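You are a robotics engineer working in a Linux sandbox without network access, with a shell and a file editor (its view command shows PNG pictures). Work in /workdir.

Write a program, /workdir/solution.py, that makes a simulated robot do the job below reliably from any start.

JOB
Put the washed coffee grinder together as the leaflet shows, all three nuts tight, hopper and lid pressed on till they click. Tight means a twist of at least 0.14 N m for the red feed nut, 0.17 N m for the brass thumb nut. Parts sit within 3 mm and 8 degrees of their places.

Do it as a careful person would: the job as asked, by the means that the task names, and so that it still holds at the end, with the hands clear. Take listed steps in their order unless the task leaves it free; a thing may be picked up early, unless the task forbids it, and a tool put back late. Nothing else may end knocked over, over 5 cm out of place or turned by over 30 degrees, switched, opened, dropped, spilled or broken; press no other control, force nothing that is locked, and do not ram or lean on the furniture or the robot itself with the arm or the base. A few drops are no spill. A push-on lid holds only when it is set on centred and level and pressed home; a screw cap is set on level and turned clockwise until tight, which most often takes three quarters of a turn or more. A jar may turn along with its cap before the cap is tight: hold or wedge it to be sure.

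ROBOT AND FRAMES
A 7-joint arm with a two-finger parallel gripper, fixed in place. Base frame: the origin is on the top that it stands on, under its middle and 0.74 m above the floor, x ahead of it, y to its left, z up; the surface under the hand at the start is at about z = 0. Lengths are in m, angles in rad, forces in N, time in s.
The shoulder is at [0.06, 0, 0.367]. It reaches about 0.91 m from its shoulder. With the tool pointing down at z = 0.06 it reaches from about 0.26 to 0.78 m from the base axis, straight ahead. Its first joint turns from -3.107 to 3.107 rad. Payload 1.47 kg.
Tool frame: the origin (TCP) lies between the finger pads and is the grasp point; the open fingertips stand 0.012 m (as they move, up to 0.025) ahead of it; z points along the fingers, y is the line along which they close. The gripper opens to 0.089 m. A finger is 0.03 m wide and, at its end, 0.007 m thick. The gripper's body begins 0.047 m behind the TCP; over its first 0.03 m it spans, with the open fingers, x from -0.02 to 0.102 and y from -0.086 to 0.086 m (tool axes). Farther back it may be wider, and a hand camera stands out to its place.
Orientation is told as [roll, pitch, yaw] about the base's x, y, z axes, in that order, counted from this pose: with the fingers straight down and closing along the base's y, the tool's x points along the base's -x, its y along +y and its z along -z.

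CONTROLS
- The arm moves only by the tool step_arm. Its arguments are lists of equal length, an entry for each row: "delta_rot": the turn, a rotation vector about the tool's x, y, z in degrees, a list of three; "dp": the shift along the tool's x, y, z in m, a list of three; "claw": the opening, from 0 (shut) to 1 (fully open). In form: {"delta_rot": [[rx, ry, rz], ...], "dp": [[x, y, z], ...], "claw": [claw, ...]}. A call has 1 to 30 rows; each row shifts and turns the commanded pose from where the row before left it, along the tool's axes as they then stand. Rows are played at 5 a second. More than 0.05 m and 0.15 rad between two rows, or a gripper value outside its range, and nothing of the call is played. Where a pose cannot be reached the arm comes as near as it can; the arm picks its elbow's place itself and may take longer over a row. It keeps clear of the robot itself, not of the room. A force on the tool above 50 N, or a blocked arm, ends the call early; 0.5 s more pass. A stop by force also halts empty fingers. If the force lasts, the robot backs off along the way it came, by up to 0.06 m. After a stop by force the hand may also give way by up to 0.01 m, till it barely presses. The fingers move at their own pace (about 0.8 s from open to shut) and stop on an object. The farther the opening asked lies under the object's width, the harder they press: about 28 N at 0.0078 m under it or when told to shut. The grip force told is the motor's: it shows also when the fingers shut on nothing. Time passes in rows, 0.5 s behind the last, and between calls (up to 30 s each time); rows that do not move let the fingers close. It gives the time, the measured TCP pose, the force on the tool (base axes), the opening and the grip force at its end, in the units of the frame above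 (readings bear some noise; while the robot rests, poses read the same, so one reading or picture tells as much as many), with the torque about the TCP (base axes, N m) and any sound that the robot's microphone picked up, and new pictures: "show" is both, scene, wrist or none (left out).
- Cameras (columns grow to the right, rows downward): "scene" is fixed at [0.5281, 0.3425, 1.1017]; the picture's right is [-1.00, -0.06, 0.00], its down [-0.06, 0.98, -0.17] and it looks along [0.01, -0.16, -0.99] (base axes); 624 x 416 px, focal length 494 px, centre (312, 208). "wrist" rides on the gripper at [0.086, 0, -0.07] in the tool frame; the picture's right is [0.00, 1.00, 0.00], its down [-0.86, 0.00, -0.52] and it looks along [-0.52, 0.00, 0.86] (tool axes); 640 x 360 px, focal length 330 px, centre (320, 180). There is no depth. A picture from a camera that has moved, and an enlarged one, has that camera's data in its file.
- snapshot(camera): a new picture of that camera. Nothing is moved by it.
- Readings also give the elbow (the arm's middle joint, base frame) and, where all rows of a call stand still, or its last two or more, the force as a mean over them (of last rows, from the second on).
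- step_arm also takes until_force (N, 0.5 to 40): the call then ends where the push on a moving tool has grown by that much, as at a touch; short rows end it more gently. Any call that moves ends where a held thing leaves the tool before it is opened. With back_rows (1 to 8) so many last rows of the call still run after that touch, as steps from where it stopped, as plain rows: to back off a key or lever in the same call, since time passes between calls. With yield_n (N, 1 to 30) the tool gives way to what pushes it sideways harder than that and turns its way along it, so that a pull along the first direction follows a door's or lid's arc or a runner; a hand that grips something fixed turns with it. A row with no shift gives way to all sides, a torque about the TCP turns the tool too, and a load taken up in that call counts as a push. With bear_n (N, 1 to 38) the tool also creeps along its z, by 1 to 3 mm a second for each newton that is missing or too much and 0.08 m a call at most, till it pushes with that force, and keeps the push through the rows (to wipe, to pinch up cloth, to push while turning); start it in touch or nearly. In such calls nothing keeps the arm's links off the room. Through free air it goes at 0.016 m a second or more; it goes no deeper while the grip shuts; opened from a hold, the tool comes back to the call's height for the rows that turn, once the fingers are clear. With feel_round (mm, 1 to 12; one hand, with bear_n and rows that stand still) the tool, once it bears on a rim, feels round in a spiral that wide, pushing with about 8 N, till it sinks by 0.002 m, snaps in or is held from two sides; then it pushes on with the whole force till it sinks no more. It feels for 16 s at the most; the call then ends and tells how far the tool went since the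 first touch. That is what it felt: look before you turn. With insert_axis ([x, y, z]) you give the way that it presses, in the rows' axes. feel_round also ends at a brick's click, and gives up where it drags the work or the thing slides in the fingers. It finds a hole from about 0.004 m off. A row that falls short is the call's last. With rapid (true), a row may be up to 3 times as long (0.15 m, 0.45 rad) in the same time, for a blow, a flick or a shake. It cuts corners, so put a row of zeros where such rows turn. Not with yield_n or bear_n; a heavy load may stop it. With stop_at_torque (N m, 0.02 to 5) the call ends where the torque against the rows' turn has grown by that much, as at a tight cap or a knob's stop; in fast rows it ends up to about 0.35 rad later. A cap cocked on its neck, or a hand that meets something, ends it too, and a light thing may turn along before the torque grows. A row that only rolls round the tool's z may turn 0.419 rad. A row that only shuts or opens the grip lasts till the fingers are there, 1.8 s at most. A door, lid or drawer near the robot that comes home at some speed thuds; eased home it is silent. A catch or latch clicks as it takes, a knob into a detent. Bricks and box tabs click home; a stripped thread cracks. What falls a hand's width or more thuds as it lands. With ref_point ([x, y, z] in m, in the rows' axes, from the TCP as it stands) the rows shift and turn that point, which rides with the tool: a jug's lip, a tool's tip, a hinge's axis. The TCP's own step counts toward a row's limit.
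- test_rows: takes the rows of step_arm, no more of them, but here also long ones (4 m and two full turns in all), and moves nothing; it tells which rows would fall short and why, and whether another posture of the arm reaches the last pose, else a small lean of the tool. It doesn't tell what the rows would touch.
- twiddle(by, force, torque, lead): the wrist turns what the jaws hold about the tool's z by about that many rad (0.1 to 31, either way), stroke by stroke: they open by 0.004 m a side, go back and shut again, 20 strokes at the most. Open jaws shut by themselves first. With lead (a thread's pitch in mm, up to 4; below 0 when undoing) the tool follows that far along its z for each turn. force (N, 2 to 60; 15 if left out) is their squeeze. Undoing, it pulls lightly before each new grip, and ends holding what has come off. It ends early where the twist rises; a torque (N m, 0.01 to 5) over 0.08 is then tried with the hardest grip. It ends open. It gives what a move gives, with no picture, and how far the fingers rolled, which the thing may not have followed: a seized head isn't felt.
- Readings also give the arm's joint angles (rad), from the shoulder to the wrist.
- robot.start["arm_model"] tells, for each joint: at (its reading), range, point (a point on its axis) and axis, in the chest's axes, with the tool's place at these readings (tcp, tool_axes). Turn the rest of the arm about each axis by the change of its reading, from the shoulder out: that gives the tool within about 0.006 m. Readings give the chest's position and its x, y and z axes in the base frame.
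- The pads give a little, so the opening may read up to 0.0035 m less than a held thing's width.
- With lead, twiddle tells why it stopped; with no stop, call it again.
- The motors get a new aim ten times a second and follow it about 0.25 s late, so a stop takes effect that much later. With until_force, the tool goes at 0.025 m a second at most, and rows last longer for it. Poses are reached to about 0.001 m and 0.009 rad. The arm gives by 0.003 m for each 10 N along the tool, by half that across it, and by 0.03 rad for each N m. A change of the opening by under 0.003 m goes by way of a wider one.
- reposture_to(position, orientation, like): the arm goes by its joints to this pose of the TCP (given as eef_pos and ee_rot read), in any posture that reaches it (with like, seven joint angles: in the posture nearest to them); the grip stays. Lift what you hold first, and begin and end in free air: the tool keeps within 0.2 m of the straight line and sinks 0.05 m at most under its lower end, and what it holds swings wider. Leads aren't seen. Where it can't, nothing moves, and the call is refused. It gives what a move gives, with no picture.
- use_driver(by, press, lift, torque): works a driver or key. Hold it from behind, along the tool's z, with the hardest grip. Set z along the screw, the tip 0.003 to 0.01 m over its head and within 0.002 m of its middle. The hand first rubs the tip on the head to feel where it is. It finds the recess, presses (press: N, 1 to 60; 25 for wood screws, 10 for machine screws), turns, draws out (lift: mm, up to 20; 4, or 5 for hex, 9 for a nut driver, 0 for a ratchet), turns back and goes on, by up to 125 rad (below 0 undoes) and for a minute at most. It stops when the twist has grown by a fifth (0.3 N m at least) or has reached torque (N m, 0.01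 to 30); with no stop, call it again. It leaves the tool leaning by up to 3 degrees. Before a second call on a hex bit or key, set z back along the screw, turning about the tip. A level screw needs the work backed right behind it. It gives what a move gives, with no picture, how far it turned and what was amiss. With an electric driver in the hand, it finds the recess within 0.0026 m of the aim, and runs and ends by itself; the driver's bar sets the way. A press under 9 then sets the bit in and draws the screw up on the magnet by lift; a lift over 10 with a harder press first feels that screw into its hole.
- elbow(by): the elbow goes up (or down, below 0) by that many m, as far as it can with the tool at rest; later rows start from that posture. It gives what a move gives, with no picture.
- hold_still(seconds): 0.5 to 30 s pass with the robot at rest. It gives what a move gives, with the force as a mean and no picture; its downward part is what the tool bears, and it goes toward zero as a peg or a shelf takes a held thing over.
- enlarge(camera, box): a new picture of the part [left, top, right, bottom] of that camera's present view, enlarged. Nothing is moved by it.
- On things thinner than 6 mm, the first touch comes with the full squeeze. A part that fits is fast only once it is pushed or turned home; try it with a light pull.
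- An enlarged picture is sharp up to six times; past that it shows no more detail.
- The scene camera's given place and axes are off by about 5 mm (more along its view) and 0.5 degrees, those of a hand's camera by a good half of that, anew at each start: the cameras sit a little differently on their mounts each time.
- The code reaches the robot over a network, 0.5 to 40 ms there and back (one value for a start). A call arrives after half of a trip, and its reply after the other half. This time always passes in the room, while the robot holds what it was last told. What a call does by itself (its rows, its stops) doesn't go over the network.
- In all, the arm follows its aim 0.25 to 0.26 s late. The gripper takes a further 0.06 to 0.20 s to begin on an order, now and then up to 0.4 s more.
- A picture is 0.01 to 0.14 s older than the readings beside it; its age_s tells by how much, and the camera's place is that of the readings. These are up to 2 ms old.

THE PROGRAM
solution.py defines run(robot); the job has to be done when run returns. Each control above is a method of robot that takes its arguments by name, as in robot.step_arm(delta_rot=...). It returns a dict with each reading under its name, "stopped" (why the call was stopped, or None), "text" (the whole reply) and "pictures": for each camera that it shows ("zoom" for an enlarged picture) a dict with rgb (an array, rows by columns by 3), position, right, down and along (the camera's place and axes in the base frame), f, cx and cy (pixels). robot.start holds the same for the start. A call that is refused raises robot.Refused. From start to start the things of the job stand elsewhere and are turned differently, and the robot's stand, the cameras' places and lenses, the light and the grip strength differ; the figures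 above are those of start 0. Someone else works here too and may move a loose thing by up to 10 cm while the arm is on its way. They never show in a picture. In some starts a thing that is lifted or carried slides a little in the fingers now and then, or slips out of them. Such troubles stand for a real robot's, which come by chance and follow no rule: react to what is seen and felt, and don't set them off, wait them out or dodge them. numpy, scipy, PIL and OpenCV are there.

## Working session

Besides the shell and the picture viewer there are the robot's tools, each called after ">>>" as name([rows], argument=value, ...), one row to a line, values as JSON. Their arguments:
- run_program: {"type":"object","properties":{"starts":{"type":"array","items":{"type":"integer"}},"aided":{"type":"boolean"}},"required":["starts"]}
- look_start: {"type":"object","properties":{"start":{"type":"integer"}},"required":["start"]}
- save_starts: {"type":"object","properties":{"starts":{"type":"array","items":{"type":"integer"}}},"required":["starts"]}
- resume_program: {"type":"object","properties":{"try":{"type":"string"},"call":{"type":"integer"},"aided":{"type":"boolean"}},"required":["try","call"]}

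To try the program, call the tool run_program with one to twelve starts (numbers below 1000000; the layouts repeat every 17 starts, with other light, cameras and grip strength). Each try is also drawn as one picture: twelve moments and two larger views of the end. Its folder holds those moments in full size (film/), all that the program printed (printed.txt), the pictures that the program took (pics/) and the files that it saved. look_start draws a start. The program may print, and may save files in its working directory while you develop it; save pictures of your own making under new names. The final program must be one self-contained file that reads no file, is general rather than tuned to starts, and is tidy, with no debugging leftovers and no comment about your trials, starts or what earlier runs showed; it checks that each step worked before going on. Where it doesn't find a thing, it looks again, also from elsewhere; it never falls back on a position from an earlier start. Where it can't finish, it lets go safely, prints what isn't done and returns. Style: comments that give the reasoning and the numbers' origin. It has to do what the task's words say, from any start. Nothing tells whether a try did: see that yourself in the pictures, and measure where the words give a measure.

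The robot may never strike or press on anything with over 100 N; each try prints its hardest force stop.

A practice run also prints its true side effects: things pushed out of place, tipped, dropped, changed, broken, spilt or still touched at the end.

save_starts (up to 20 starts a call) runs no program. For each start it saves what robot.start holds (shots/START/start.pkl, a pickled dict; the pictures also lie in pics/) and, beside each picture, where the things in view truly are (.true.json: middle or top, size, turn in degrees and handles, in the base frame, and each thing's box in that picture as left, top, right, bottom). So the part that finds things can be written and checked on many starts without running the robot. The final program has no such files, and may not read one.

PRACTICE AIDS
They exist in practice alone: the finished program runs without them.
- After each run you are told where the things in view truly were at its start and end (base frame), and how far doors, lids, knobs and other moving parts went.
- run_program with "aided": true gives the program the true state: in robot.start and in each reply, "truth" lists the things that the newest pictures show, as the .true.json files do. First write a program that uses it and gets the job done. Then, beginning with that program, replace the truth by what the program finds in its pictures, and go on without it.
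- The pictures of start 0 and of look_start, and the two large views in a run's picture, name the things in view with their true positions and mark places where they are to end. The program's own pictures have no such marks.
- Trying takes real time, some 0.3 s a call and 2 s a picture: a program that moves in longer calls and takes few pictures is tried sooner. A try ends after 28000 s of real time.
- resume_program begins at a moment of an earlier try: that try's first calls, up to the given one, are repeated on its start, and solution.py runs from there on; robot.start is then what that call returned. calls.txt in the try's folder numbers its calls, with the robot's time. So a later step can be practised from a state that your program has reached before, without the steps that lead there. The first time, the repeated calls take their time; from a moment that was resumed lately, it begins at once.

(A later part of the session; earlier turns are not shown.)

>>> run_program(starts=[233,234,235,236,237,238,239,240,241])

```text
start 233: the program ran to its end; ended at 1277 s after 677 calls; force stops 0; side effects: none; picture: runs/045_start233/film.png
truly, at the start (base frame, m): grinder base middle [0.375, -0.121, 0.068], turned -48.0 degrees; grounds sweeper middle [0.268, -0.224, 0.01], turned 68.0 degrees; cone burr middle [0.666, -0.356, 0.009], turned -37.0 degrees; spacer sleeve middle [0.439, -0.01, 0.01], turned 106.0 degrees; spacer sleeve middle [0.413, 0.035, 0.01], turned 153.0 degrees; burr carrier middle [0.593, -0.178, 0.017], turned -10.0 degrees; ring burr middle [0.716, -0.255, 0.011], turned -166.0 degrees; throat plate middle [0.521, -0.311, 0.011], turned 117.0 degrees; orange scale ring middle [0.171, -0.078, 0.007], turned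 -157.0 degrees; grounds chute middle [0.363, 0.101, 0.016], turned -15.0 degrees; red feed nut middle [0.5, -0.115, 0.01], turned -63.0 degrees; brass thumb nut middle [0.312, 0.132, 0.008], turned 47.0 degrees; brass thumb nut middle [0.285, -0.038, 0.008], turned -45.0 degrees; bean hopper middle [0.313, 0.034, 0.034], turned 167.0 degrees; grinder lid middle [0.169, 0.167, 0.013], turned 157.0 degrees; leaflet middle [0.321, -0.528, 0.133], turned 132.0 degrees
truly, at the end (base frame, m): grinder base middle [0.375, -0.121, 0.068], turned -47.0 degrees; spacer sleeve middle [0.335, -0.075, 0.08], turned 14.0 degrees; spacer sleeve middle [0.417, -0.164, 0.08], turned 136.0 degrees; burr carrier middle [0.377, -0.119, 0.099], turned -48.0 degrees; ring burr middle [0.377, -0.119, 0.105], turned 132.0 degrees; throat plate middle [0.376, -0.12, 0.127], turned 132.0 degrees; orange scale ring middle [0.377, -0.119, 0.129], turned 171.0 degrees; grounds chute middle [0.327, -0.165, 0.054], turned -47.0 degrees; brass thumb nut middle [0.417, -0.164, 0.13], turned -53.0 degrees; brass thumb nut middle [0.336, -0.075, 0.13], turned 157.0 degrees; bean hopper middle [0.376, -0.12, 0.162], turned 135.0 degrees; grinder lid middle [0.376, -0.12, 0.202], turned 140.0 degrees; leaflet middle [0.321, -0.528, 0.133], turned 132.0 degrees
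fitted: grounds chute
fitted: grounds sweeper
fitted: cone burr
fitted: red feed nut
fitted: spacer sleeve
fitted: spacer sleeve
fitted: burr carrier
fitted: ring burr
fitted: throat plate
fitted: brass thumb nut
fitted: brass thumb nut
fitted: orange scale ring
fitted: bean hopper
fitted: grinder lid
the grinder is assembled

start 234: the program ran to its end; ended at 1246 s after 656 calls; force stops 0; side effects: none; picture: runs/045_start234/film.png
truly, at the start (base frame, m): grinder base middle [0.45, -0.169, 0.068], turned -28.0 degrees; grounds sweeper middle [0.443, -0.34, 0.01], turned 26.0 degrees; cone burr middle [0.592, -0.102, 0.009], turned 132.0 degrees; spacer sleeve middle [0.317, 0.126, 0.01], turned -177.0 degrees; burr carrier middle [0.682, -0.325, 0.017], turned -18.0 degrees; ring burr middle [0.734, -0.482, 0.011], turned 140.0 degrees; throat plate middle [0.568, -0.452, 0.011], turned -23.0 degrees; orange scale ring middle [0.328, 0.02, 0.007], turned 144.0 degrees; grounds chute middle [0.328, -0.343, 0.016], turned -163.0 degrees; red feed nut middle [0.834, -0.297, 0.01], turned -96.0 degrees; brass thumb nut middle [0.209, -0.271, 0.008], turned -69.0 degrees; brass thumb nut middle [0.546, -0.078, 0.008], turned -177.0 degrees; bean hopper middle [0.208, 0.123, 0.034], turned -148.0 degrees; grinder lid middle [0.45, 0.028, 0.013], turned -40.0 degrees
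truly, at the end (base frame, m): grinder base middle [0.45, -0.169, 0.068], turned -28.0 degrees; spacer sleeve middle [0.398, -0.139, 0.08], turned 0.0 degrees; spacer sleeve middle [0.504, -0.196, 0.08], turned 124.0 degrees; burr carrier middle [0.45, -0.168, 0.099], turned -28.0 degrees; ring burr middle [0.451, -0.168, 0.105], turned 152.0 degrees; throat plate middle [0.45, -0.167, 0.127], turned -28.0 degrees; orange scale ring middle [0.451, -0.167, 0.129], turned 116.0 degrees; grounds chute middle [0.419, -0.226, 0.054], turned -28.0 degrees; brass thumb nut middle [0.503, -0.196, 0.13], turned -59.0 degrees; brass thumb nut middle [0.398, -0.139, 0.13], turned 103.0 degrees; bean hopper middle [0.45, -0.167, 0.162], turned 153.0 degrees; grinder lid middle [0.45, -0.167, 0.202], turned -67.0 degrees
fitted: grounds chute
fitted: grounds sweeper
fitted: cone burr
fitted: red feed nut
fitted: spacer sleeve
fitted: spacer sleeve
fitted: burr carrier
fitted: ring burr
fitted: throat plate
fitted: brass thumb nut
fitted: brass thumb nut
fitted: orange scale ring
fitted: bean hopper
fitted: grinder lid
the grinder is assembled

start 235: the program ran to its end; ended at 1269 s after 697 calls; force stops 0; side effects: none; picture: runs/045_start235/film.png
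truly, at the start (base frame, m): grinder base middle [0.396, -0.308, 0.068], turned 33.0 degrees; grounds sweeper middle [0.602, -0.5, 0.01], turned 14.0 degrees; cone burr middle [0.532, -0.128, 0.009], turned -39.0 degrees; spacer sleeve middle [0.577, -0.115, 0.01], turned -137.0 degrees; spacer sleeve middle [0.469, 0.002, 0.01], turned 174.0 degrees; burr carrier middle [0.657, -0.34, 0.017], turned -175.0 degrees; ring burr middle [0.451, -0.445, 0.011], turned -52.0 degrees; throat plate middle [0.566, -0.203, 0.011], turned 44.0 degrees; orange scale ring middle [0.321, -0.129, 0.007], turned 134.0 degrees; grounds chute middle [0.258, -0.231, 0.016], turned 30.0 degrees; red feed nut middle [0.754, -0.4, 0.01], turned 78.0 degrees; brass thumb nut middle [0.337, -0.022, 0.008], turned 77.0 degrees; brass thumb nut middle [0.418, -0.071, 0.008], turned 50.0 degrees; bean hopper middle [0.19, 0.127, 0.034], turned -7.0 degrees; grinder lid middle [0.264, 0.075, 0.013], turned -130.0 degrees; leaflet middle [0.368, -0.615, 0.133], turned 132.0 degrees
truly, at the end (base frame, m): grinder base middle [0.396, -0.308, 0.068], turned 33.0 degrees; burr carrier middle [0.395, -0.306, 0.099], turned -147.0 degrees; throat plate middle [0.394, -0.307, 0.127], turned 33.0 degrees; orange scale ring middle [0.395, -0.307, 0.129], turned 122.0 degrees; grounds chute middle [0.431, -0.363, 0.054], turned 33.0 degrees; brass thumb nut middle [0.445, -0.274, 0.13], turned 90.0 degrees; brass thumb nut middle [0.345, -0.34, 0.13], turned 77.0 degrees; bean hopper middle [0.394, -0.307, 0.162], turned -64.0 degrees; grinder lid middle [0.394, -0.307, 0.202], turned 173.0 degrees
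fitted: grounds chute
fitted: grounds sweeper
fitted: cone burr
fitted: red feed nut
fitted: spacer sleeve
fitted: spacer sleeve
fitted: burr carrier
ring burr: it sticks 9 mm short of its place
fitted: ring burr
fitted: throat plate
fitted: brass thumb nut
fitted: brass thumb nut
fitted: orange scale ring
fitted: bean hopper
fitted: grinder lid
the grinder is assembled

start 236: the program ran to its end; ended at 1385 s after 798 calls; force stops 0; side effects: none; picture: runs/045_start236/film.png
truly, at the start (base frame, m): grinder base middle [0.452, -0.236, 0.068], turned 33.0 degrees; grounds sweeper middle [0.361, -0.036, 0.01], turned -34.0 degrees; cone burr middle [0.663, -0.444, 0.009], turned 66.0 degrees; spacer sleeve middle [0.26, -0.292, 0.01], turned -167.0 degrees; spacer sleeve middle [0.471, -0.089, 0.01], turned 166.0 degrees; burr carrier middle [0.644, -0.265, 0.017], turned 23.0 degrees; ring burr middle [0.629, -0.521, 0.011], turned 164.0 degrees; throat plate middle [0.55, -0.43, 0.011], turned 54.0 degrees; orange scale ring middle [0.32, -0.141, 0.007], turned 7.0 degrees; grounds chute middle [0.429, 0.014, 0.016], turned -49.0 degrees; red feed nut middle [0.556, -0.15, 0.01], turned 158.0 degrees; brass thumb nut middle [0.263, -0.051, 0.008], turned -32.0 degrees; brass thumb nut middle [0.334, 0.111, 0.008], turned -8.0 degrees; bean hopper middle [0.5, -0.009, 0.034], turned -39.0 degrees; grinder lid middle [0.212, 0.004, 0.013], turned -173.0 degrees
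truly, at the end (base frame, m): grinder base middle [0.452, -0.236, 0.068], turned 33.0 degrees; burr carrier middle [0.451, -0.235, 0.099], turned 33.0 degrees; throat plate middle [0.451, -0.235, 0.127], turned 33.0 degrees; orange scale ring middle [0.451, -0.235, 0.129], turned 10.0 degrees; grounds chute middle [0.487, -0.291, 0.054], turned 33.0 degrees; brass thumb nut middle [0.401, -0.267, 0.13], turned 11.0 degrees; brass thumb nut middle [0.501, -0.202, 0.13], turned -26.0 degrees; bean hopper middle [0.451, -0.235, 0.162], turned -66.0 degrees; grinder lid middle [0.451, -0.234, 0.203], turned 161.0 degrees
fitted: grounds chute
fitted: grounds sweeper
fitted: cone burr
fitted: red feed nut
fitted: spacer sleeve
fitted: spacer sleeve
fitted: burr carrier
fitted: ring burr
throat plate: it has slipped out of the fingers
fitted: throat plate
fitted: brass thumb nut
brass thumb nut: the fingers did not close on it
fitted: brass thumb nut
fitted: orange scale ring
fitted: bean hopper
fitted: grinder lid
the grinder is assembled

start 237: the program ran to its end; ended at 1209 s after 671 calls; force stops 0; side effects: none; picture: runs/045_start237/film.png
truly, at the start (base frame, m): grinder base middle [0.501, 0.122, 0.068], turned -177.0 degrees; grounds sweeper middle [0.618, 0.303, 0.01], turned 11.0 degrees; cone burr middle [0.594, 0.233, 0.009], turned 106.0 degrees; spacer sleeve middle [0.756, 0.265, 0.01], turned 77.0 degrees; spacer sleeve middle [0.613, 0.053, 0.01], turned -118.0 degrees; burr carrier middle [0.716, 0.183, 0.017], turned -168.0 degrees; ring burr middle [0.859, 0.185, 0.011], turned -126.0 degrees; throat plate middle [0.749, 0.081, 0.011], turned -167.0 degrees; orange scale ring middle [0.457, -0.039, 0.007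], turned 175.0 degrees; grounds chute middle [0.342, 0.19, 0.016], turned 79.0 degrees; red feed nut middle [0.622, -0.048, 0.01], turned 153.0 degrees; brass thumb nut middle [0.408, 0.227, 0.008], turned 151.0 degrees; brass thumb nut middle [0.387, 0.312, 0.008], turned 44.0 degrees; bean hopper middle [0.34, 0.116, 0.034], turned -157.0 degrees; grinder lid middle [0.198, 0.091, 0.013], turned -173.0 degrees
truly, at the end (base frame, m): grinder base middle [0.501, 0.122, 0.068], turned -177.0 degrees; burr carrier middle [0.502, 0.12, 0.099], turned -177.0 degrees; throat plate middle [0.501, 0.121, 0.127], turned -176.0 degrees; orange scale ring middle [0.501, 0.121, 0.129], turned -167.0 degrees; grounds chute middle [0.498, 0.187, 0.054], turned -177.0 degrees; brass thumb nut middle [0.561, 0.124, 0.13], turned 35.0 degrees; brass thumb nut middle [0.441, 0.117, 0.13], turned -19.0 degrees; bean hopper middle [0.501, 0.121, 0.162], turned -169.0 degrees; grinder lid middle [0.501, 0.121, 0.203], turned 171.0 degrees
fitted: grounds chute
fitted: grounds sweeper
cone burr: the fingers did not close on it
fitted: cone burr
fitted: red feed nut
fitted: spacer sleeve
fitted: spacer sleeve
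fitted: burr carrier
fitted: ring burr
fitted: throat plate
fitted: brass thumb nut
fitted: brass thumb nut
fitted: orange scale ring
fitted: bean hopper
fitted: grinder lid
the grinder is assembled

start 238: the program ran to its end; ended at 1243 s after 692 calls; force stops 0; side effects: none; picture: runs/045_start238/film.png
truly, at the start (base frame, m): grinder base middle [0.371, 0.076, 0.068], turned 91.0 degrees; grounds sweeper middle [0.544, 0.2, 0.01], turned 5.0 degrees; cone burr middle [0.615, 0.178, 0.009], turned -43.0 degrees; spacer sleeve middle [0.458, 0.223, 0.01], turned -65.0 degrees; spacer sleeve middle [0.366, 0.218, 0.01], turned -15.0 degrees; burr carrier middle [0.507, 0.041, 0.017], turned 107.0 degrees; ring burr middle [0.842, 0.0, 0.011], turned 112.0 degrees; throat plate middle [0.681, 0.007, 0.011], turned 109.0 degrees; orange scale ring middle [0.444, -0.115, 0.007], turned -146.0 degrees; grounds chute middle [0.409, -0.041, 0.016], turned 111.0 degrees; red feed nut middle [0.691, 0.17, 0.01], turned 111.0 degrees; brass thumb nut middle [0.219, 0.128, 0.008], turned -148.0 degrees; brass thumb nut middle [0.204, -0.045, 0.008], turned 1.0 degrees; bean hopper middle [0.203, 0.299, 0.034], turned -81.0 degrees; grinder lid middle [0.294, 0.217, 0.013], turned -6.0 degrees
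truly, at the end (base frame, m): grinder base middle [0.371, 0.076, 0.068], turned 90.0 degrees; burr carrier middle [0.37, 0.075, 0.099], turned -90.0 degrees; ring burr middle [0.371, 0.075, 0.105], turned 91.0 degrees; throat plate middle [0.37, 0.075, 0.127], turned 90.0 degrees; orange scale ring middle [0.37, 0.076, 0.129], turned -146.0 degrees; grounds chute middle [0.437, 0.076, 0.054], turned 90.0 degrees; brass thumb nut middle [0.37, 0.016, 0.13], turned -124.0 degrees; brass thumb nut middle [0.369, 0.136, 0.13], turned 84.0 degrees; bean hopper middle [0.37, 0.075, 0.162], turned -126.0 degrees; grinder lid middle [0.37, 0.075, 0.202], turned -48.0 degrees
fitted: grounds chute
fitted: grounds sweeper
fitted: cone burr
fitted: red feed nut
fitted: spacer sleeve
fitted: spacer sleeve
fitted: burr carrier
fitted: ring burr
fitted: throat plate
fitted: brass thumb nut
fitted: brass thumb nut
fitted: orange scale ring
fitted: bean hopper
fitted: grinder lid
the grinder is assembled

start 239: the program ran to its end; ended at 1327 s after 765 calls; force stops 0; side effects: none; picture: runs/045_start239/film.png
truly, at the start (base frame, m): grinder base middle [0.408, -0.287, 0.068], turned -140.0 degrees; grounds sweeper middle [0.275, -0.402, 0.01], turned 87.0 degrees; cone burr middle [0.542, -0.234, 0.009], turned -140.0 degrees; spacer sleeve middle [0.498, -0.2, 0.01], turned -111.0 degrees; spacer sleeve middle [0.198, -0.226, 0.01], turned -80.0 degrees; burr carrier middle [0.568, -0.367, 0.017], turned -105.0 degrees; ring burr middle [0.683, -0.473, 0.011], turned 11.0 degrees; throat plate middle [0.524, -0.51, 0.011], turned 136.0 degrees; orange scale ring middle [0.271, -0.252, 0.007], turned 174.0 degrees; grounds chute middle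 [0.209, 0.013, 0.016], turned 16.0 degrees; red feed nut middle [0.613, -0.264, 0.01], turned -42.0 degrees; brass thumb nut middle [0.479, -0.084, 0.008], turned 79.0 degrees; brass thumb nut middle [0.3, 0.02, 0.008], turned 147.0 degrees; bean hopper middle [0.353, -0.182, 0.034], turned 48.0 degrees; grinder lid middle [0.394, -0.053, 0.013], turned -2.0 degrees
truly, at the end (base frame, m): grinder base middle [0.408, -0.287, 0.068], turned -140.0 degrees; spacer sleeve middle [0.363, -0.327, 0.08], turned -41.0 degrees; burr carrier middle [0.409, -0.288, 0.099], turned 40.0 degrees; throat plate middle [0.409, -0.287, 0.127], turned -140.0 degrees; orange scale ring middle [0.409, -0.288, 0.129], turned -56.0 degrees; grounds chute middle [0.366, -0.236, 0.054], turned -140.0 degrees; brass thumb nut middle [0.455, -0.249, 0.13], turned 113.0 degrees; brass thumb nut middle [0.363, -0.326, 0.13], turned 168.0 degrees; bean hopper middle [0.409, -0.287, 0.162], turned 118.0 degrees; grinder lid middle [0.409, -0.287, 0.202], turned -23.0 degrees
fitted: grounds chute
fitted: grounds sweeper
fitted: cone burr
fitted: red feed nut
fitted: spacer sleeve
fitted: spacer sleeve
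fitted: burr carrier
fitted: ring burr
throat plate: it sits 2 mm too high
fitted: throat plate
fitted: brass thumb nut
fitted: brass thumb nut
fitted: orange scale ring
fitted: bean hopper
fitted: grinder lid
the grinder is assembled

start 240: the program ran to its end; ended at 1462 s after 878 calls; force stops 0; side effects: none; picture: runs/045_start240/film.png
truly, at the start (base frame, m): grinder base middle [0.338, -0.27, 0.068], turned 42.0 degrees; grounds sweeper middle [0.538, -0.063, 0.01], turned -21.0 degrees; cone burr middle [0.504, -0.163, 0.009], turned -174.0 degrees; spacer sleeve middle [0.603, -0.085, 0.01], turned 101.0 degrees; spacer sleeve middle [0.65, -0.16, 0.01], turned -117.0 degrees; burr carrier middle [0.606, -0.264, 0.017], turned -37.0 degrees; ring burr middle [0.676, -0.408, 0.011], turned 12.0 degrees; throat plate middle [0.776, -0.311, 0.011], turned -45.0 degrees; orange scale ring middle [0.367, -0.008, 0.007], turned -167.0 degrees; grounds chute middle [0.303, 0.055, 0.016], turned 18.0 degrees; red feed nut middle [0.664, -0.221, 0.01], turned 144.0 degrees; brass thumb nut middle [0.382, -0.1, 0.008], turned -63.0 degrees; brass thumb nut middle [0.42, 0.108, 0.008], turned -116.0 degrees; bean hopper middle [0.5, 0.036, 0.034], turned 40.0 degrees; grinder lid middle [0.192, 0.17, 0.013], turned -117.0 degrees
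truly, at the end (base frame, m): grinder base middle [0.338, -0.27, 0.068], turned 42.0 degrees; spacer sleeve middle [0.292, -0.309, 0.08], turned 99.0 degrees; spacer sleeve middle [0.381, -0.229, 0.08], turned -120.0 degrees; burr carrier middle [0.337, -0.269, 0.099], turned 42.0 degrees; ring burr middle [0.336, -0.269, 0.105], turned 42.0 degrees; throat plate middle [0.336, -0.269, 0.127], turned 43.0 degrees; orange scale ring middle [0.337, -0.269, 0.129], turned 146.0 degrees; grounds chute middle [0.382, -0.318, 0.054], turned 42.0 degrees; brass thumb nut middle [0.292, -0.309, 0.13], turned -177.0 degrees; brass thumb nut middle [0.381, -0.228, 0.13], turned -109.0 degrees; bean hopper middle [0.336, -0.269, 0.162], turned -6.0 degrees; grinder lid middle [0.336, -0.269, 0.202], turned -179.0 degrees
fitted: grounds chute
fitted: grounds sweeper
fitted: cone burr
fitted: red feed nut
fitted: spacer sleeve
fitted: spacer sleeve
burr carrier: the fingers met something on the way down
fitted: burr carrier
fitted: ring burr
throat plate: it sticks 21 mm short of its place
throat plate: it has slipped out of the fingers
throat plate: it has slipped out of the fingers
fitted: throat plate
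fitted: brass thumb nut
fitted: brass thumb nut
fitted: orange scale ring
fitted: bean hopper
fitted: grinder lid
the grinder is assembled

start 241: the program ran to its end; ended at 1182 s after 625 calls; force stops 0; side effects: none; picture: runs/045_start241/film.png
truly, at the start (base frame, m): grinder base middle [0.421, 0.311, 0.068], turned 60.0 degrees; grounds sweeper middle [0.642, 0.339, 0.01], turned -3.0 degrees; cone burr middle [0.522, 0.168, 0.009], turned -171.0 degrees; spacer sleeve middle [0.549, 0.275, 0.01], turned 117.0 degrees; spacer sleeve middle [0.136, 0.278, 0.01], turned -174.0 degrees; burr carrier middle [0.696, 0.173, 0.017], turned 122.0 degrees; ring burr middle [0.863, 0.14, 0.011], turned 169.0 degrees; throat plate middle [0.432, 0.121, 0.011], turned 65.0 degrees; orange scale ring middle [0.238, 0.26, 0.007], turned -3.0 degrees; grounds chute middle [0.279, 0.154, 0.016], turned 149.0 degrees; red feed nut middle [0.775, 0.334, 0.01], turned -50.0 degrees; brass thumb nut middle [0.207, 0.336, 0.008], turned -68.0 degrees; brass thumb nut middle [0.287, 0.07, 0.008], turned 159.0 degrees; bean hopper middle [-0.008, 0.329, 0.034], turned -165.0 degrees; grinder lid middle [0.096, 0.353, 0.013], turned -167.0 degrees
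truly, at the end (base frame, m): grinder base middle [0.421, 0.311, 0.068], turned 60.0 degrees; burr carrier middle [0.42, 0.312, 0.099], turned -120.0 degrees; throat plate middle [0.42, 0.312, 0.127], turned 60.0 degrees; orange scale ring middle [0.42, 0.312, 0.129], turned -19.0 degrees; grounds chute middle [0.477, 0.278, 0.054], turned 60.0 degrees; brass thumb nut middle [0.39, 0.26, 0.13], turned -84.0 degrees; brass thumb nut middle [0.45, 0.364, 0.13], turned -175.0 degrees; bean hopper middle [0.42, 0.312, 0.162], turned 134.0 degrees; grinder lid middle [0.42, 0.312, 0.202], turned 147.0 degrees
fitted: grounds chute
fitted: grounds sweeper
fitted: cone burr
fitted: red feed nut
fitted: spacer sleeve
fitted: spacer sleeve
fitted: burr carrier
fitted: ring burr
fitted: throat plate
fitted: brass thumb nut
fitted: brass thumb nut
fitted: orange scale ring
fitted: bean hopper
fitted: grinder lid
the grinder is assembled
```

View /workdir/runs/045_start240/film.png

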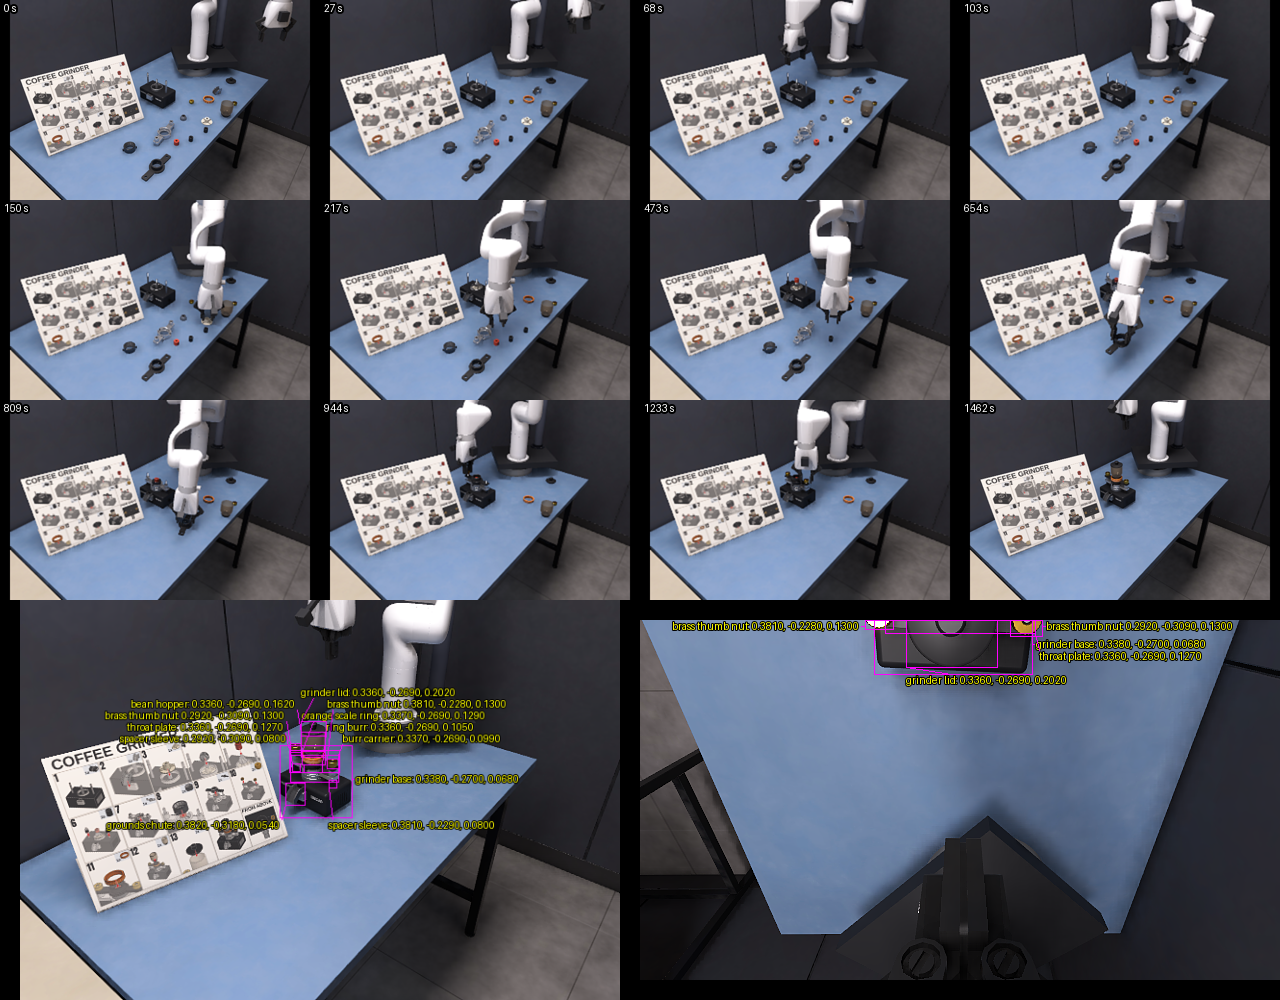

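```bash
cd /workdir; ls runs/045_start240; head -c 1500 runs/045_start240/calls.txt; echo; grep -c . runs/045_start240/calls.txt; grep -i -n "click\|twiddle\|thud\|crack" runs/045_start240/calls.txt | cut -c1-260 | head -40
```

```text
calls.txt
film
film.png
pics
printed.txt
solution.py
1 0.7 s step_arm
2 4.3 s reposture_to
3 4.3 s snapshot
4 4.4 s enlarge
5 4.5 s enlarge
6 4.5 s enlarge
7 4.5 s enlarge
8 7.3 s test_rows
9 9.5 s step_arm
10 10.5 s hold_still
11 10.5 s snapshot
12 11.5 s snapshot
13 11.6 s enlarge
14 11.7 s enlarge
15 11.7 s enlarge
16 11.7 s enlarge
17 14.2 s test_rows
18 18.1 s step_arm
19 19.2 s hold_still
20 19.2 s snapshot
21 20.0 s snapshot
22 20.1 s enlarge
23 20.1 s enlarge
24 20.1 s enlarge
25 20.2 s enlarge
26 22.5 s test_rows
27 26.6 s step_arm
28 27.6 s hold_still
29 27.7 s snapshot
30 28.8 s snapshot
31 28.9 s enlarge
32 28.9 s enlarge
33 28.9 s enlarge
34 28.9 s enlarge
35 31.3 s test_rows
36 33.8 s step_arm
37 34.8 s hold_still
38 34.8 s snapshot
39 35.8 s snapshot
40 35.9 s enlarge
41 35.9 s enlarge
42 35.9 s enlarge
43 35.9 s enlarge
44 38.2 s test_rows
45 42.1 s step_arm
46 43.1 s hold_still
47 43.2 s snapshot
48 44.1 s test_rows
49 45.4 s reposture_to
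50 46.4 s reposture_to
51 49.1 s step_arm
52 50.1 s hold_still
53 50.1 s snapshot
54 50.6 s test_rows
55 52.8 s step_arm
56 53.8 s hold_still
57 53.8 s enlarge
58 53.9 s test_rows
59 55.0 s reposture_to
60 59.9 s step_arm
61 60.9 s hold_still
62 61.0 s enlarge
63 61.0 s test_rows
64 67.6 s step_arm
65 68.9 s step_arm
66 69.6 s step_arm
67 70.7 s hold_still
68 70.7 s enlarge
69 73.2 s test_rows
70 74.9 s step_arm
71 76.0 s hold_still
72 76.0 s enlarge
73 76.1 s test_rows
74 79.6 s step_arm
75 80.6 s step_arm
76 81.6 s hold_still
77 81.6 s enlarge
78 81.7 s test_rows
79 85.5 s s
878
225:225 311.7 s twiddle
226:226 380.0 s twiddle
227:227 400.9 s twiddle
708:708 1039.8 s twiddle
709:709 1099.6 s twiddle
710:710 1123.7 s twiddle
753:753 1232.9 s twiddle
754:754 1292.5 s twiddle
755:755 1326.0 s twiddle
```

```bash
cd /workdir; cat src/k_fit.py
```

```text
# ---------------------------------------------------------------- fitting

PITCH = 1.25  # mm; the threads are M8
THREAD = 7.5 * MM  # how high over its seat a nut rests on its thread's start
TIGHT = 0.22  # N m: the 0.14 and 0.17 asked for, and the wrist's noise of 0.02 on top
SEATED = 2 * MM  # the job allows 3 mm, and a picture tells a height to about 1 mm
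ATTEMPTS = 10
# Radii and angles of a spiral with 0.6 mm between its steps and between its
# turns, which is less than the holes' play, out to 2.6 mm.
SPIRAL = [(0.6 * MM * np.sqrt(k / np.pi), 2 * np.sqrt(k * np.pi)) for k in range(60)]
GIVE = 0.15 * MM  # by which the arm yields sideways to each newton


def excess(kind, T, place):
    """How much higher a part stands anywhere than it may till it is screwed or pressed home."""
    allowed = SEATED + THREAD * (kind.shape in THREADED) + 3 * MM * (kind.shape in CLICKING)
    return apply(T - place, kind.shape.points)[:, 2].max() - allowed


class Assembly(Handling):
    """Fits the parts one by one."""

    def goal_for(self, place, over=0.0):
        """The tool pose that has the held part that high over its place."""
        return shifted(self.base @ place @ inv(self.held.pose), UP * over)

    def placing(self, seat):
        # The grasp was chosen with room to spare, but no part lies quite as planned.
        place = self.best_placing(self.held, seat, least=-0.5 * MM)
        if place is None:
            raise Trouble("it cannot go on from this grip")
        return place

    def bring(self, seat):
        """Brings the held part just over its stud, shaft or socket. Returns its place."""
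        kind, arm = self.held.kind, self.arm
        over = max(kind.entry + 0.025, BASE.height + 0.015 - seat[2, 3])
        place = self.placing(seat)
        self.go(self.goal_for(place, over), then=self.goal_for(place))
        if not self.base_stayed():
            self.measure_base()
            place = self.placing(seat)
            self.go(self.goal_for(place, over), then=self.goal_for(place))
        arm.move(self.goal_for(place, kind.entry + 0.025), step=0.02)
        before = self.held.pose
        if not self.look_in_hand():
            raise Trouble("it does not lie in the fingers as it did")
        if not close(before, self.held.pose, 2 * MM, 0.04):
            place = self.placing(seat)
            self.go(self.goal_for(place, kind.entry + 0.025))
        arm.move(self.goal_for(place, kind.entry + 2 * MM), step=0.01)
        if not arm.settle(self.goal_for(place, kind.entry + 2 * MM)):
            raise Trouble("the hand does not come to rest over its place")
        return place

    def feel_for_hole(self):
        """Rubs the held part round in a spiral till it sinks; tells whether it did.
        The spiral gives way to side pushes of over 3 N, as 5 N shift the base."""
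        arm, part = self.arm, self.arm.tool @ self.held.pose
        middle = pose(part[:3, 3] + (arm.aim - arm.tool)[:3, 3])
        grip, level = inv(middle) @ arm.aim, arm.tool[2, 3]
        for radius, angle in SPIRAL:
            # A part that is not round also rocks, by as much at 70 mm from its axis.
            rock = radius / 0.07 * np.sin(1.7 * angle) * (self.held.kind.period > 0)
            goal = middle @ flat(radius * np.cos(angle), radius * np.sin(angle), rock) @ grip
            arm.play([at_height(goal, arm.tool[2, 3] - 2.2 * MM)] * 3)  # some 5 N
            push, twist = arm.force * [1, 1, 0], arm.torque[2]
            if arm.tool[2, 3] < level - 1.2 * MM:  # a rim gives by 0.5 mm at the most
                arm.move(shifted(arm.aim, GIVE * push))
                return True
            middle = shifted(middle, 1.5 * GIVE * push * max(1 - 3 / max(norm(push), 1e-6), 0))
            middle = middle @ flat(0, 0, 0.05 * (twist - np.clip(twist, -0.15, 0.15)))
        arm.move(at_height(middle @ grip, level))
        return False

    def slide_on(self, place):
        """Lowers the held part with a light push, to its place, its thread or its
        catch. The studs have a shoulder to stick on, besides their ends. Tells
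        whether it went on freely."""
        arm, shape = self.arm, self.held.kind.shape
        goal = self.goal_for(place, THREAD * (shape in THREADED))[2, 3]
        if shape is LID:
            # Its tapered plug falls into place from here, with no push on the hopper.
            arm.lower(goal + 2.5 * MM, force=2, step=MM)
            return True
        # The plate is only 1.2 mm high in the middle while one end rests on a shoulder.
        enough = {PLATE: 0.6 * MM, HOPPER: 4 * MM}.get(shape, 1.5 * MM)
        for attempt in range(8):
            arm.lower(goal - 4 * MM, force=6)
            self.feel_grip()
            short = arm.tool[2, 3] - goal
            if short < enough:
                return attempt == 0
            if not self.feel_for_hole():
                break
        # Up to 7 mm may be a slide in the fingers; the picture afterwards tells.
        if short > 7 * MM:
            raise Trouble("it sticks %.0f mm short of its place" % (short / MM))
        return False

    def press_home(self):
        """Presses the hopper's rim or the lid's knob with the fingertips till it
        clicks, or with 25 N. Let go, the part is free to snap down."""
        arm, part = self.arm, self.fitted[-1]
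        opening = 46 * MM * (part.kind.shape is HOPPER)  # the tips are 7 mm thick
        top = part.kind.shape.height + tip_reach(opening)
        touch = hand(apply(self.base @ part.pose, (0, 0, top)), bearing_of(self.base))
        over, near = shifted(touch, 0.025 * UP), shifted(touch, 6 * MM * UP)
        arm.grip(opening)
        self.go(over)
        arm.move(near, step=5 * MM)
        arm.settle(near)
        snaps = arm.heard.count("snap")
        arm.lower(touch[2, 3] - 0.01, force=1.5, step=0.5 * MM)
        # 3 N sideways on the knob pop the hopper's catch. Held back, the tool creeps
        # outward by 0.45 of that, so it is aimed inward and gives way to the rest.
        way, aims = -UP - 0.45 * rot(UP * bearing_of(touch))[:, 0], [arm.aim]
        while arm.heard.count("snap") == snaps and arm.force[2] < 25 and len(aims) < 40:
            aims.append(shifted(arm.aim, 0.6 * MM * way + GIVE * arm.force * [1, 1, 0]))
            arm.play(aims[-1:] * 3)
        arm.play(aims[::-1] + straight(aims[0], at_height(aims[0], over[2, 3])))

    def reseat_hopper(self):
        """A push on the lid does not latch the hopper under it, so that is lifted
        by its wall and set home anew. 24 mm over its foot, the fingertips leave
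        the pads clear of the lid's rim."""
        arm, hopper = self.arm, self.fitted[-2]
        width = hopper.kind.grips[0].width
        over_foot = 24 * MM + tip_reach(width)
        grasp = hand(apply(self.base @ hopper.pose, (0, 0, over_foot)), bearing_of(self.base))
        over = shifted(grasp, HOVER * UP)
        arm.opening = width + SPARE
        self.go(over)
        arm.settle(over)
        if not arm.lower(grasp[2, 3], force=3, step=4 * MM):
            arm.settle(grasp)
            arm.grip(width - SQUEEZE)
            arm.move(shifted(arm.aim, 0.02 * UP), step=4 * MM)
            arm.lower(grasp[2, 3] - 6 * MM, force=6)
            arm.grip(width + LOOSE)
        arm.move(at_height(arm.aim, over[2, 3]), step=0.02)

    def latch(self, shape):
        """Sees to it that the part's catch holds, and any under it."""
        needed = CLICKING.index(shape) + 1
        if self.arm.catches() < needed:
            self.press_home()
        if self.arm.catches() < needed and shape is LID:
            self.reseat_hopper()
        if self.arm.catches() < needed:
            raise Trouble("it has not clicked home")

    def see_on_seat(self, kind, place):
        """The pose of the part on its stud, shaft or socket, at whatever height;
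        None if it is not there."""
        shape, goal = kind.shape, self.base @ place
        give = [0.5 * MM, 0.5 * MM, 1.5 * MM, 0.01, 0.01, 0.05 * (kind.period > 0)]
        pictures = [self.eyes.hand_view(apply(goal, shape.points))]
        guesses = [shifted(goal, UP * z * MM) for z in (0, 4, 8)]
        T, share = best_fit(shape, guesses, pictures, give, blockers=self.grinder())
        if share < 0.65 or excess(kind, T, place) > 0:
            middle = apply(goal, shape.weight) + UP * kind.entry / 2
            pictures = self.close_ups(middle, max(shape.radius, (kind.entry + shape.height) / 2))
            guesses = [shifted(goal, UP * z) for z in np.arange(0, kind.entry, 3 * MM)]
            other, more = best_fit(shape, guesses, pictures, give, blockers=self.grinder())
            if more > SURE:
                return other
        return T if share > SURE else None

    def confirm(self, kind, place):
        """Notes the part as fitted if it is seen on its seat, its thread or its catch."""
        T = self.see_on_seat(kind, place)
        if T is None:
            self.measure_base()  # it may have been pushed
            T = self.see_on_seat(kind, place)
        if T is None:
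            self.lost[kind] = (self.base @ place)[:3, 3]
            raise Trouble("it is not to be seen on its seat")
        if excess(kind, T, place) > 0:
            self.loose.append(Thing(kind, T))
            raise Trouble("it sits %.0f mm too high" % ((T - place)[2, 3] / MM))
        self.fitted.append(Thing(kind, at_height(place, T[2, 3])))

    def rise_over(self, kind, place):
        """Straight up, till the fingertips are clear of the part and the studs."""
        top = max(place[2, 3] + kind.shape.height + THREAD, BASE.height * (kind.shape is SLEEVE))
        self.arm.move(at_height(self.arm.aim, top + 0.042), step=0.02)

    def put_on(self, kind, seat):
        self.fetch(kind, seat)
        place = self.bring(seat)
        freely = self.slide_on(place)
        self.release(LOOSE)
        self.rise_over(kind, place)
        self.confirm(kind, place)
        if not freely:
            self.measure_base()

    def recover(self, kind, seat):
        """After a trouble: gets the hand clear and empty, and finds what fell."""
        arm, held = self.arm, self.held
        if held is None:
            return
        where = arm.tool @ held.pose
        with contextlib.suppress(Slipped):
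            arm.grip(held.grip.width - SQUEEZE)  # a stop may have halted the fingers
        if arm.width > arm.opening + 3 * MM:
            if apart(where, self.base) < 0.1:
                arm.move(at_height(arm.aim, max(arm.aim[2, 3], 0.2)), step=5 * MM, until_force=15)
            return self.set_down(held.kind.seats[0])
        self.held, self.lost[held.kind] = None, where[:3, 3]
        if held.kind is kind and apart(where, self.base @ seat) < 0.03:
            self.confirm(kind, seat)  # it may have fallen into place
        else:
            self.look_for(held.kind)

    def screw_down(self, nut):
        """One go at a nut that sits on its thread. Tells whether the twist rose."""
        arm, grip, seat = self.arm, nut.kind.grips[0], nut.kind.seats[0]
        over_foot = grip.tips + tip_reach(grip.width)
        goal = hand(apply(self.base @ nut.pose, (0, 0, over_foot)), bearing_of(self.base))
        arm.opening = grip.width + SPARE
        self.go(shifted(goal, 0.025 * UP))
        arm.settle(shifted(goal, 0.025 * UP))
        if arm.lower(goal[2, 3], step=4 * MM):
            raise Trouble("the fingers met something on the way down")
        arm.settle(goal)
        joint = arm.joints[6]
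        # The hand follows the thread whether the nut does or not, so it ends
        # before the fingertips reach what the nut sits on.
        while (left := arm.tool[2, 3] - (seat[2, 3] + over_foot - 3 * MM)) > 0.3 * MM:
            arm.special("twiddle", by=min(WHOLE * left / MM / PITCH, 30), torque=TIGHT, lead=PITCH)
            if arm.stopped or arm.reply["fingers rolled"] < 1:
                break
        tight = "torque asked for" in arm.stopped
        arm.opening = arm.width
        self.rise_over(nut.kind, nut.pose)
        arm.unwind(joint)
        return tight

    def tighten(self):
        """Screws the last fitted nut down till it is tight on its seat. One that
        stays tight a little higher is taken, up to what the job allows."""
        for allowed in np.linspace(SEATED, 2.9 * MM, 4):
            nut = self.fitted[-1]
            seat = at_height(nut.pose, nut.kind.seats[0][2, 3])
            tight = self.screw_down(nut)
            self.fitted.pop()
            self.confirm(nut.kind, seat)
            if tight and self.fitted[-1].pose[2, 3] - seat[2, 3] < allowed:
                return
        raise Trouble("it does not get tight on its seat")

    def fit_part(self, kind, seat):
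        count = len(self.fitted)
        for attempt in range(ATTEMPTS):
            try:
                if attempt:
                    self.recover(kind, seat)
                if len(self.fitted) == count:
                    self.put_on(kind, seat)
                if kind.shape in THREADED:
                    self.tighten()
                if kind.shape in CLICKING:
                    self.latch(kind.shape)
                return
            except Trouble as trouble:
                print("%s: %s" % (kind.name, trouble))
        raise Trouble("the %s would not go on" % kind.name)

    def leave(self):
        """Lets go of anything held and takes the hand well clear."""
        try:
            if self.held:
                self.recover(self.held.kind, self.held.kind.seats[0])
        finally:
            if self.held:
                self.put_down(0, steady=False)  # on whatever is under it
            self.go(self.home())


def run(robot):
    job = Assembly(robot)
    steps = [(kind, seat) for kind in STEPS for seat in kind.seats]
    try:
        job.unfold()
        job.survey()
        job.calibrate()
        while steps:
            job.fit_part(*steps[0])
            print("fitted: %s" % steps.pop(0)[0].name)
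    except Trouble as trouble:
        print("stopped: %s" % trouble)
    try:
        job.leave()
    except Trouble as trouble:
        print("while leaving: %s" % trouble)
    if steps:
        print("not done: %s" % ", ".join(kind.name for kind, _ in steps))
    else:
        print("the grinder is assembled")
```

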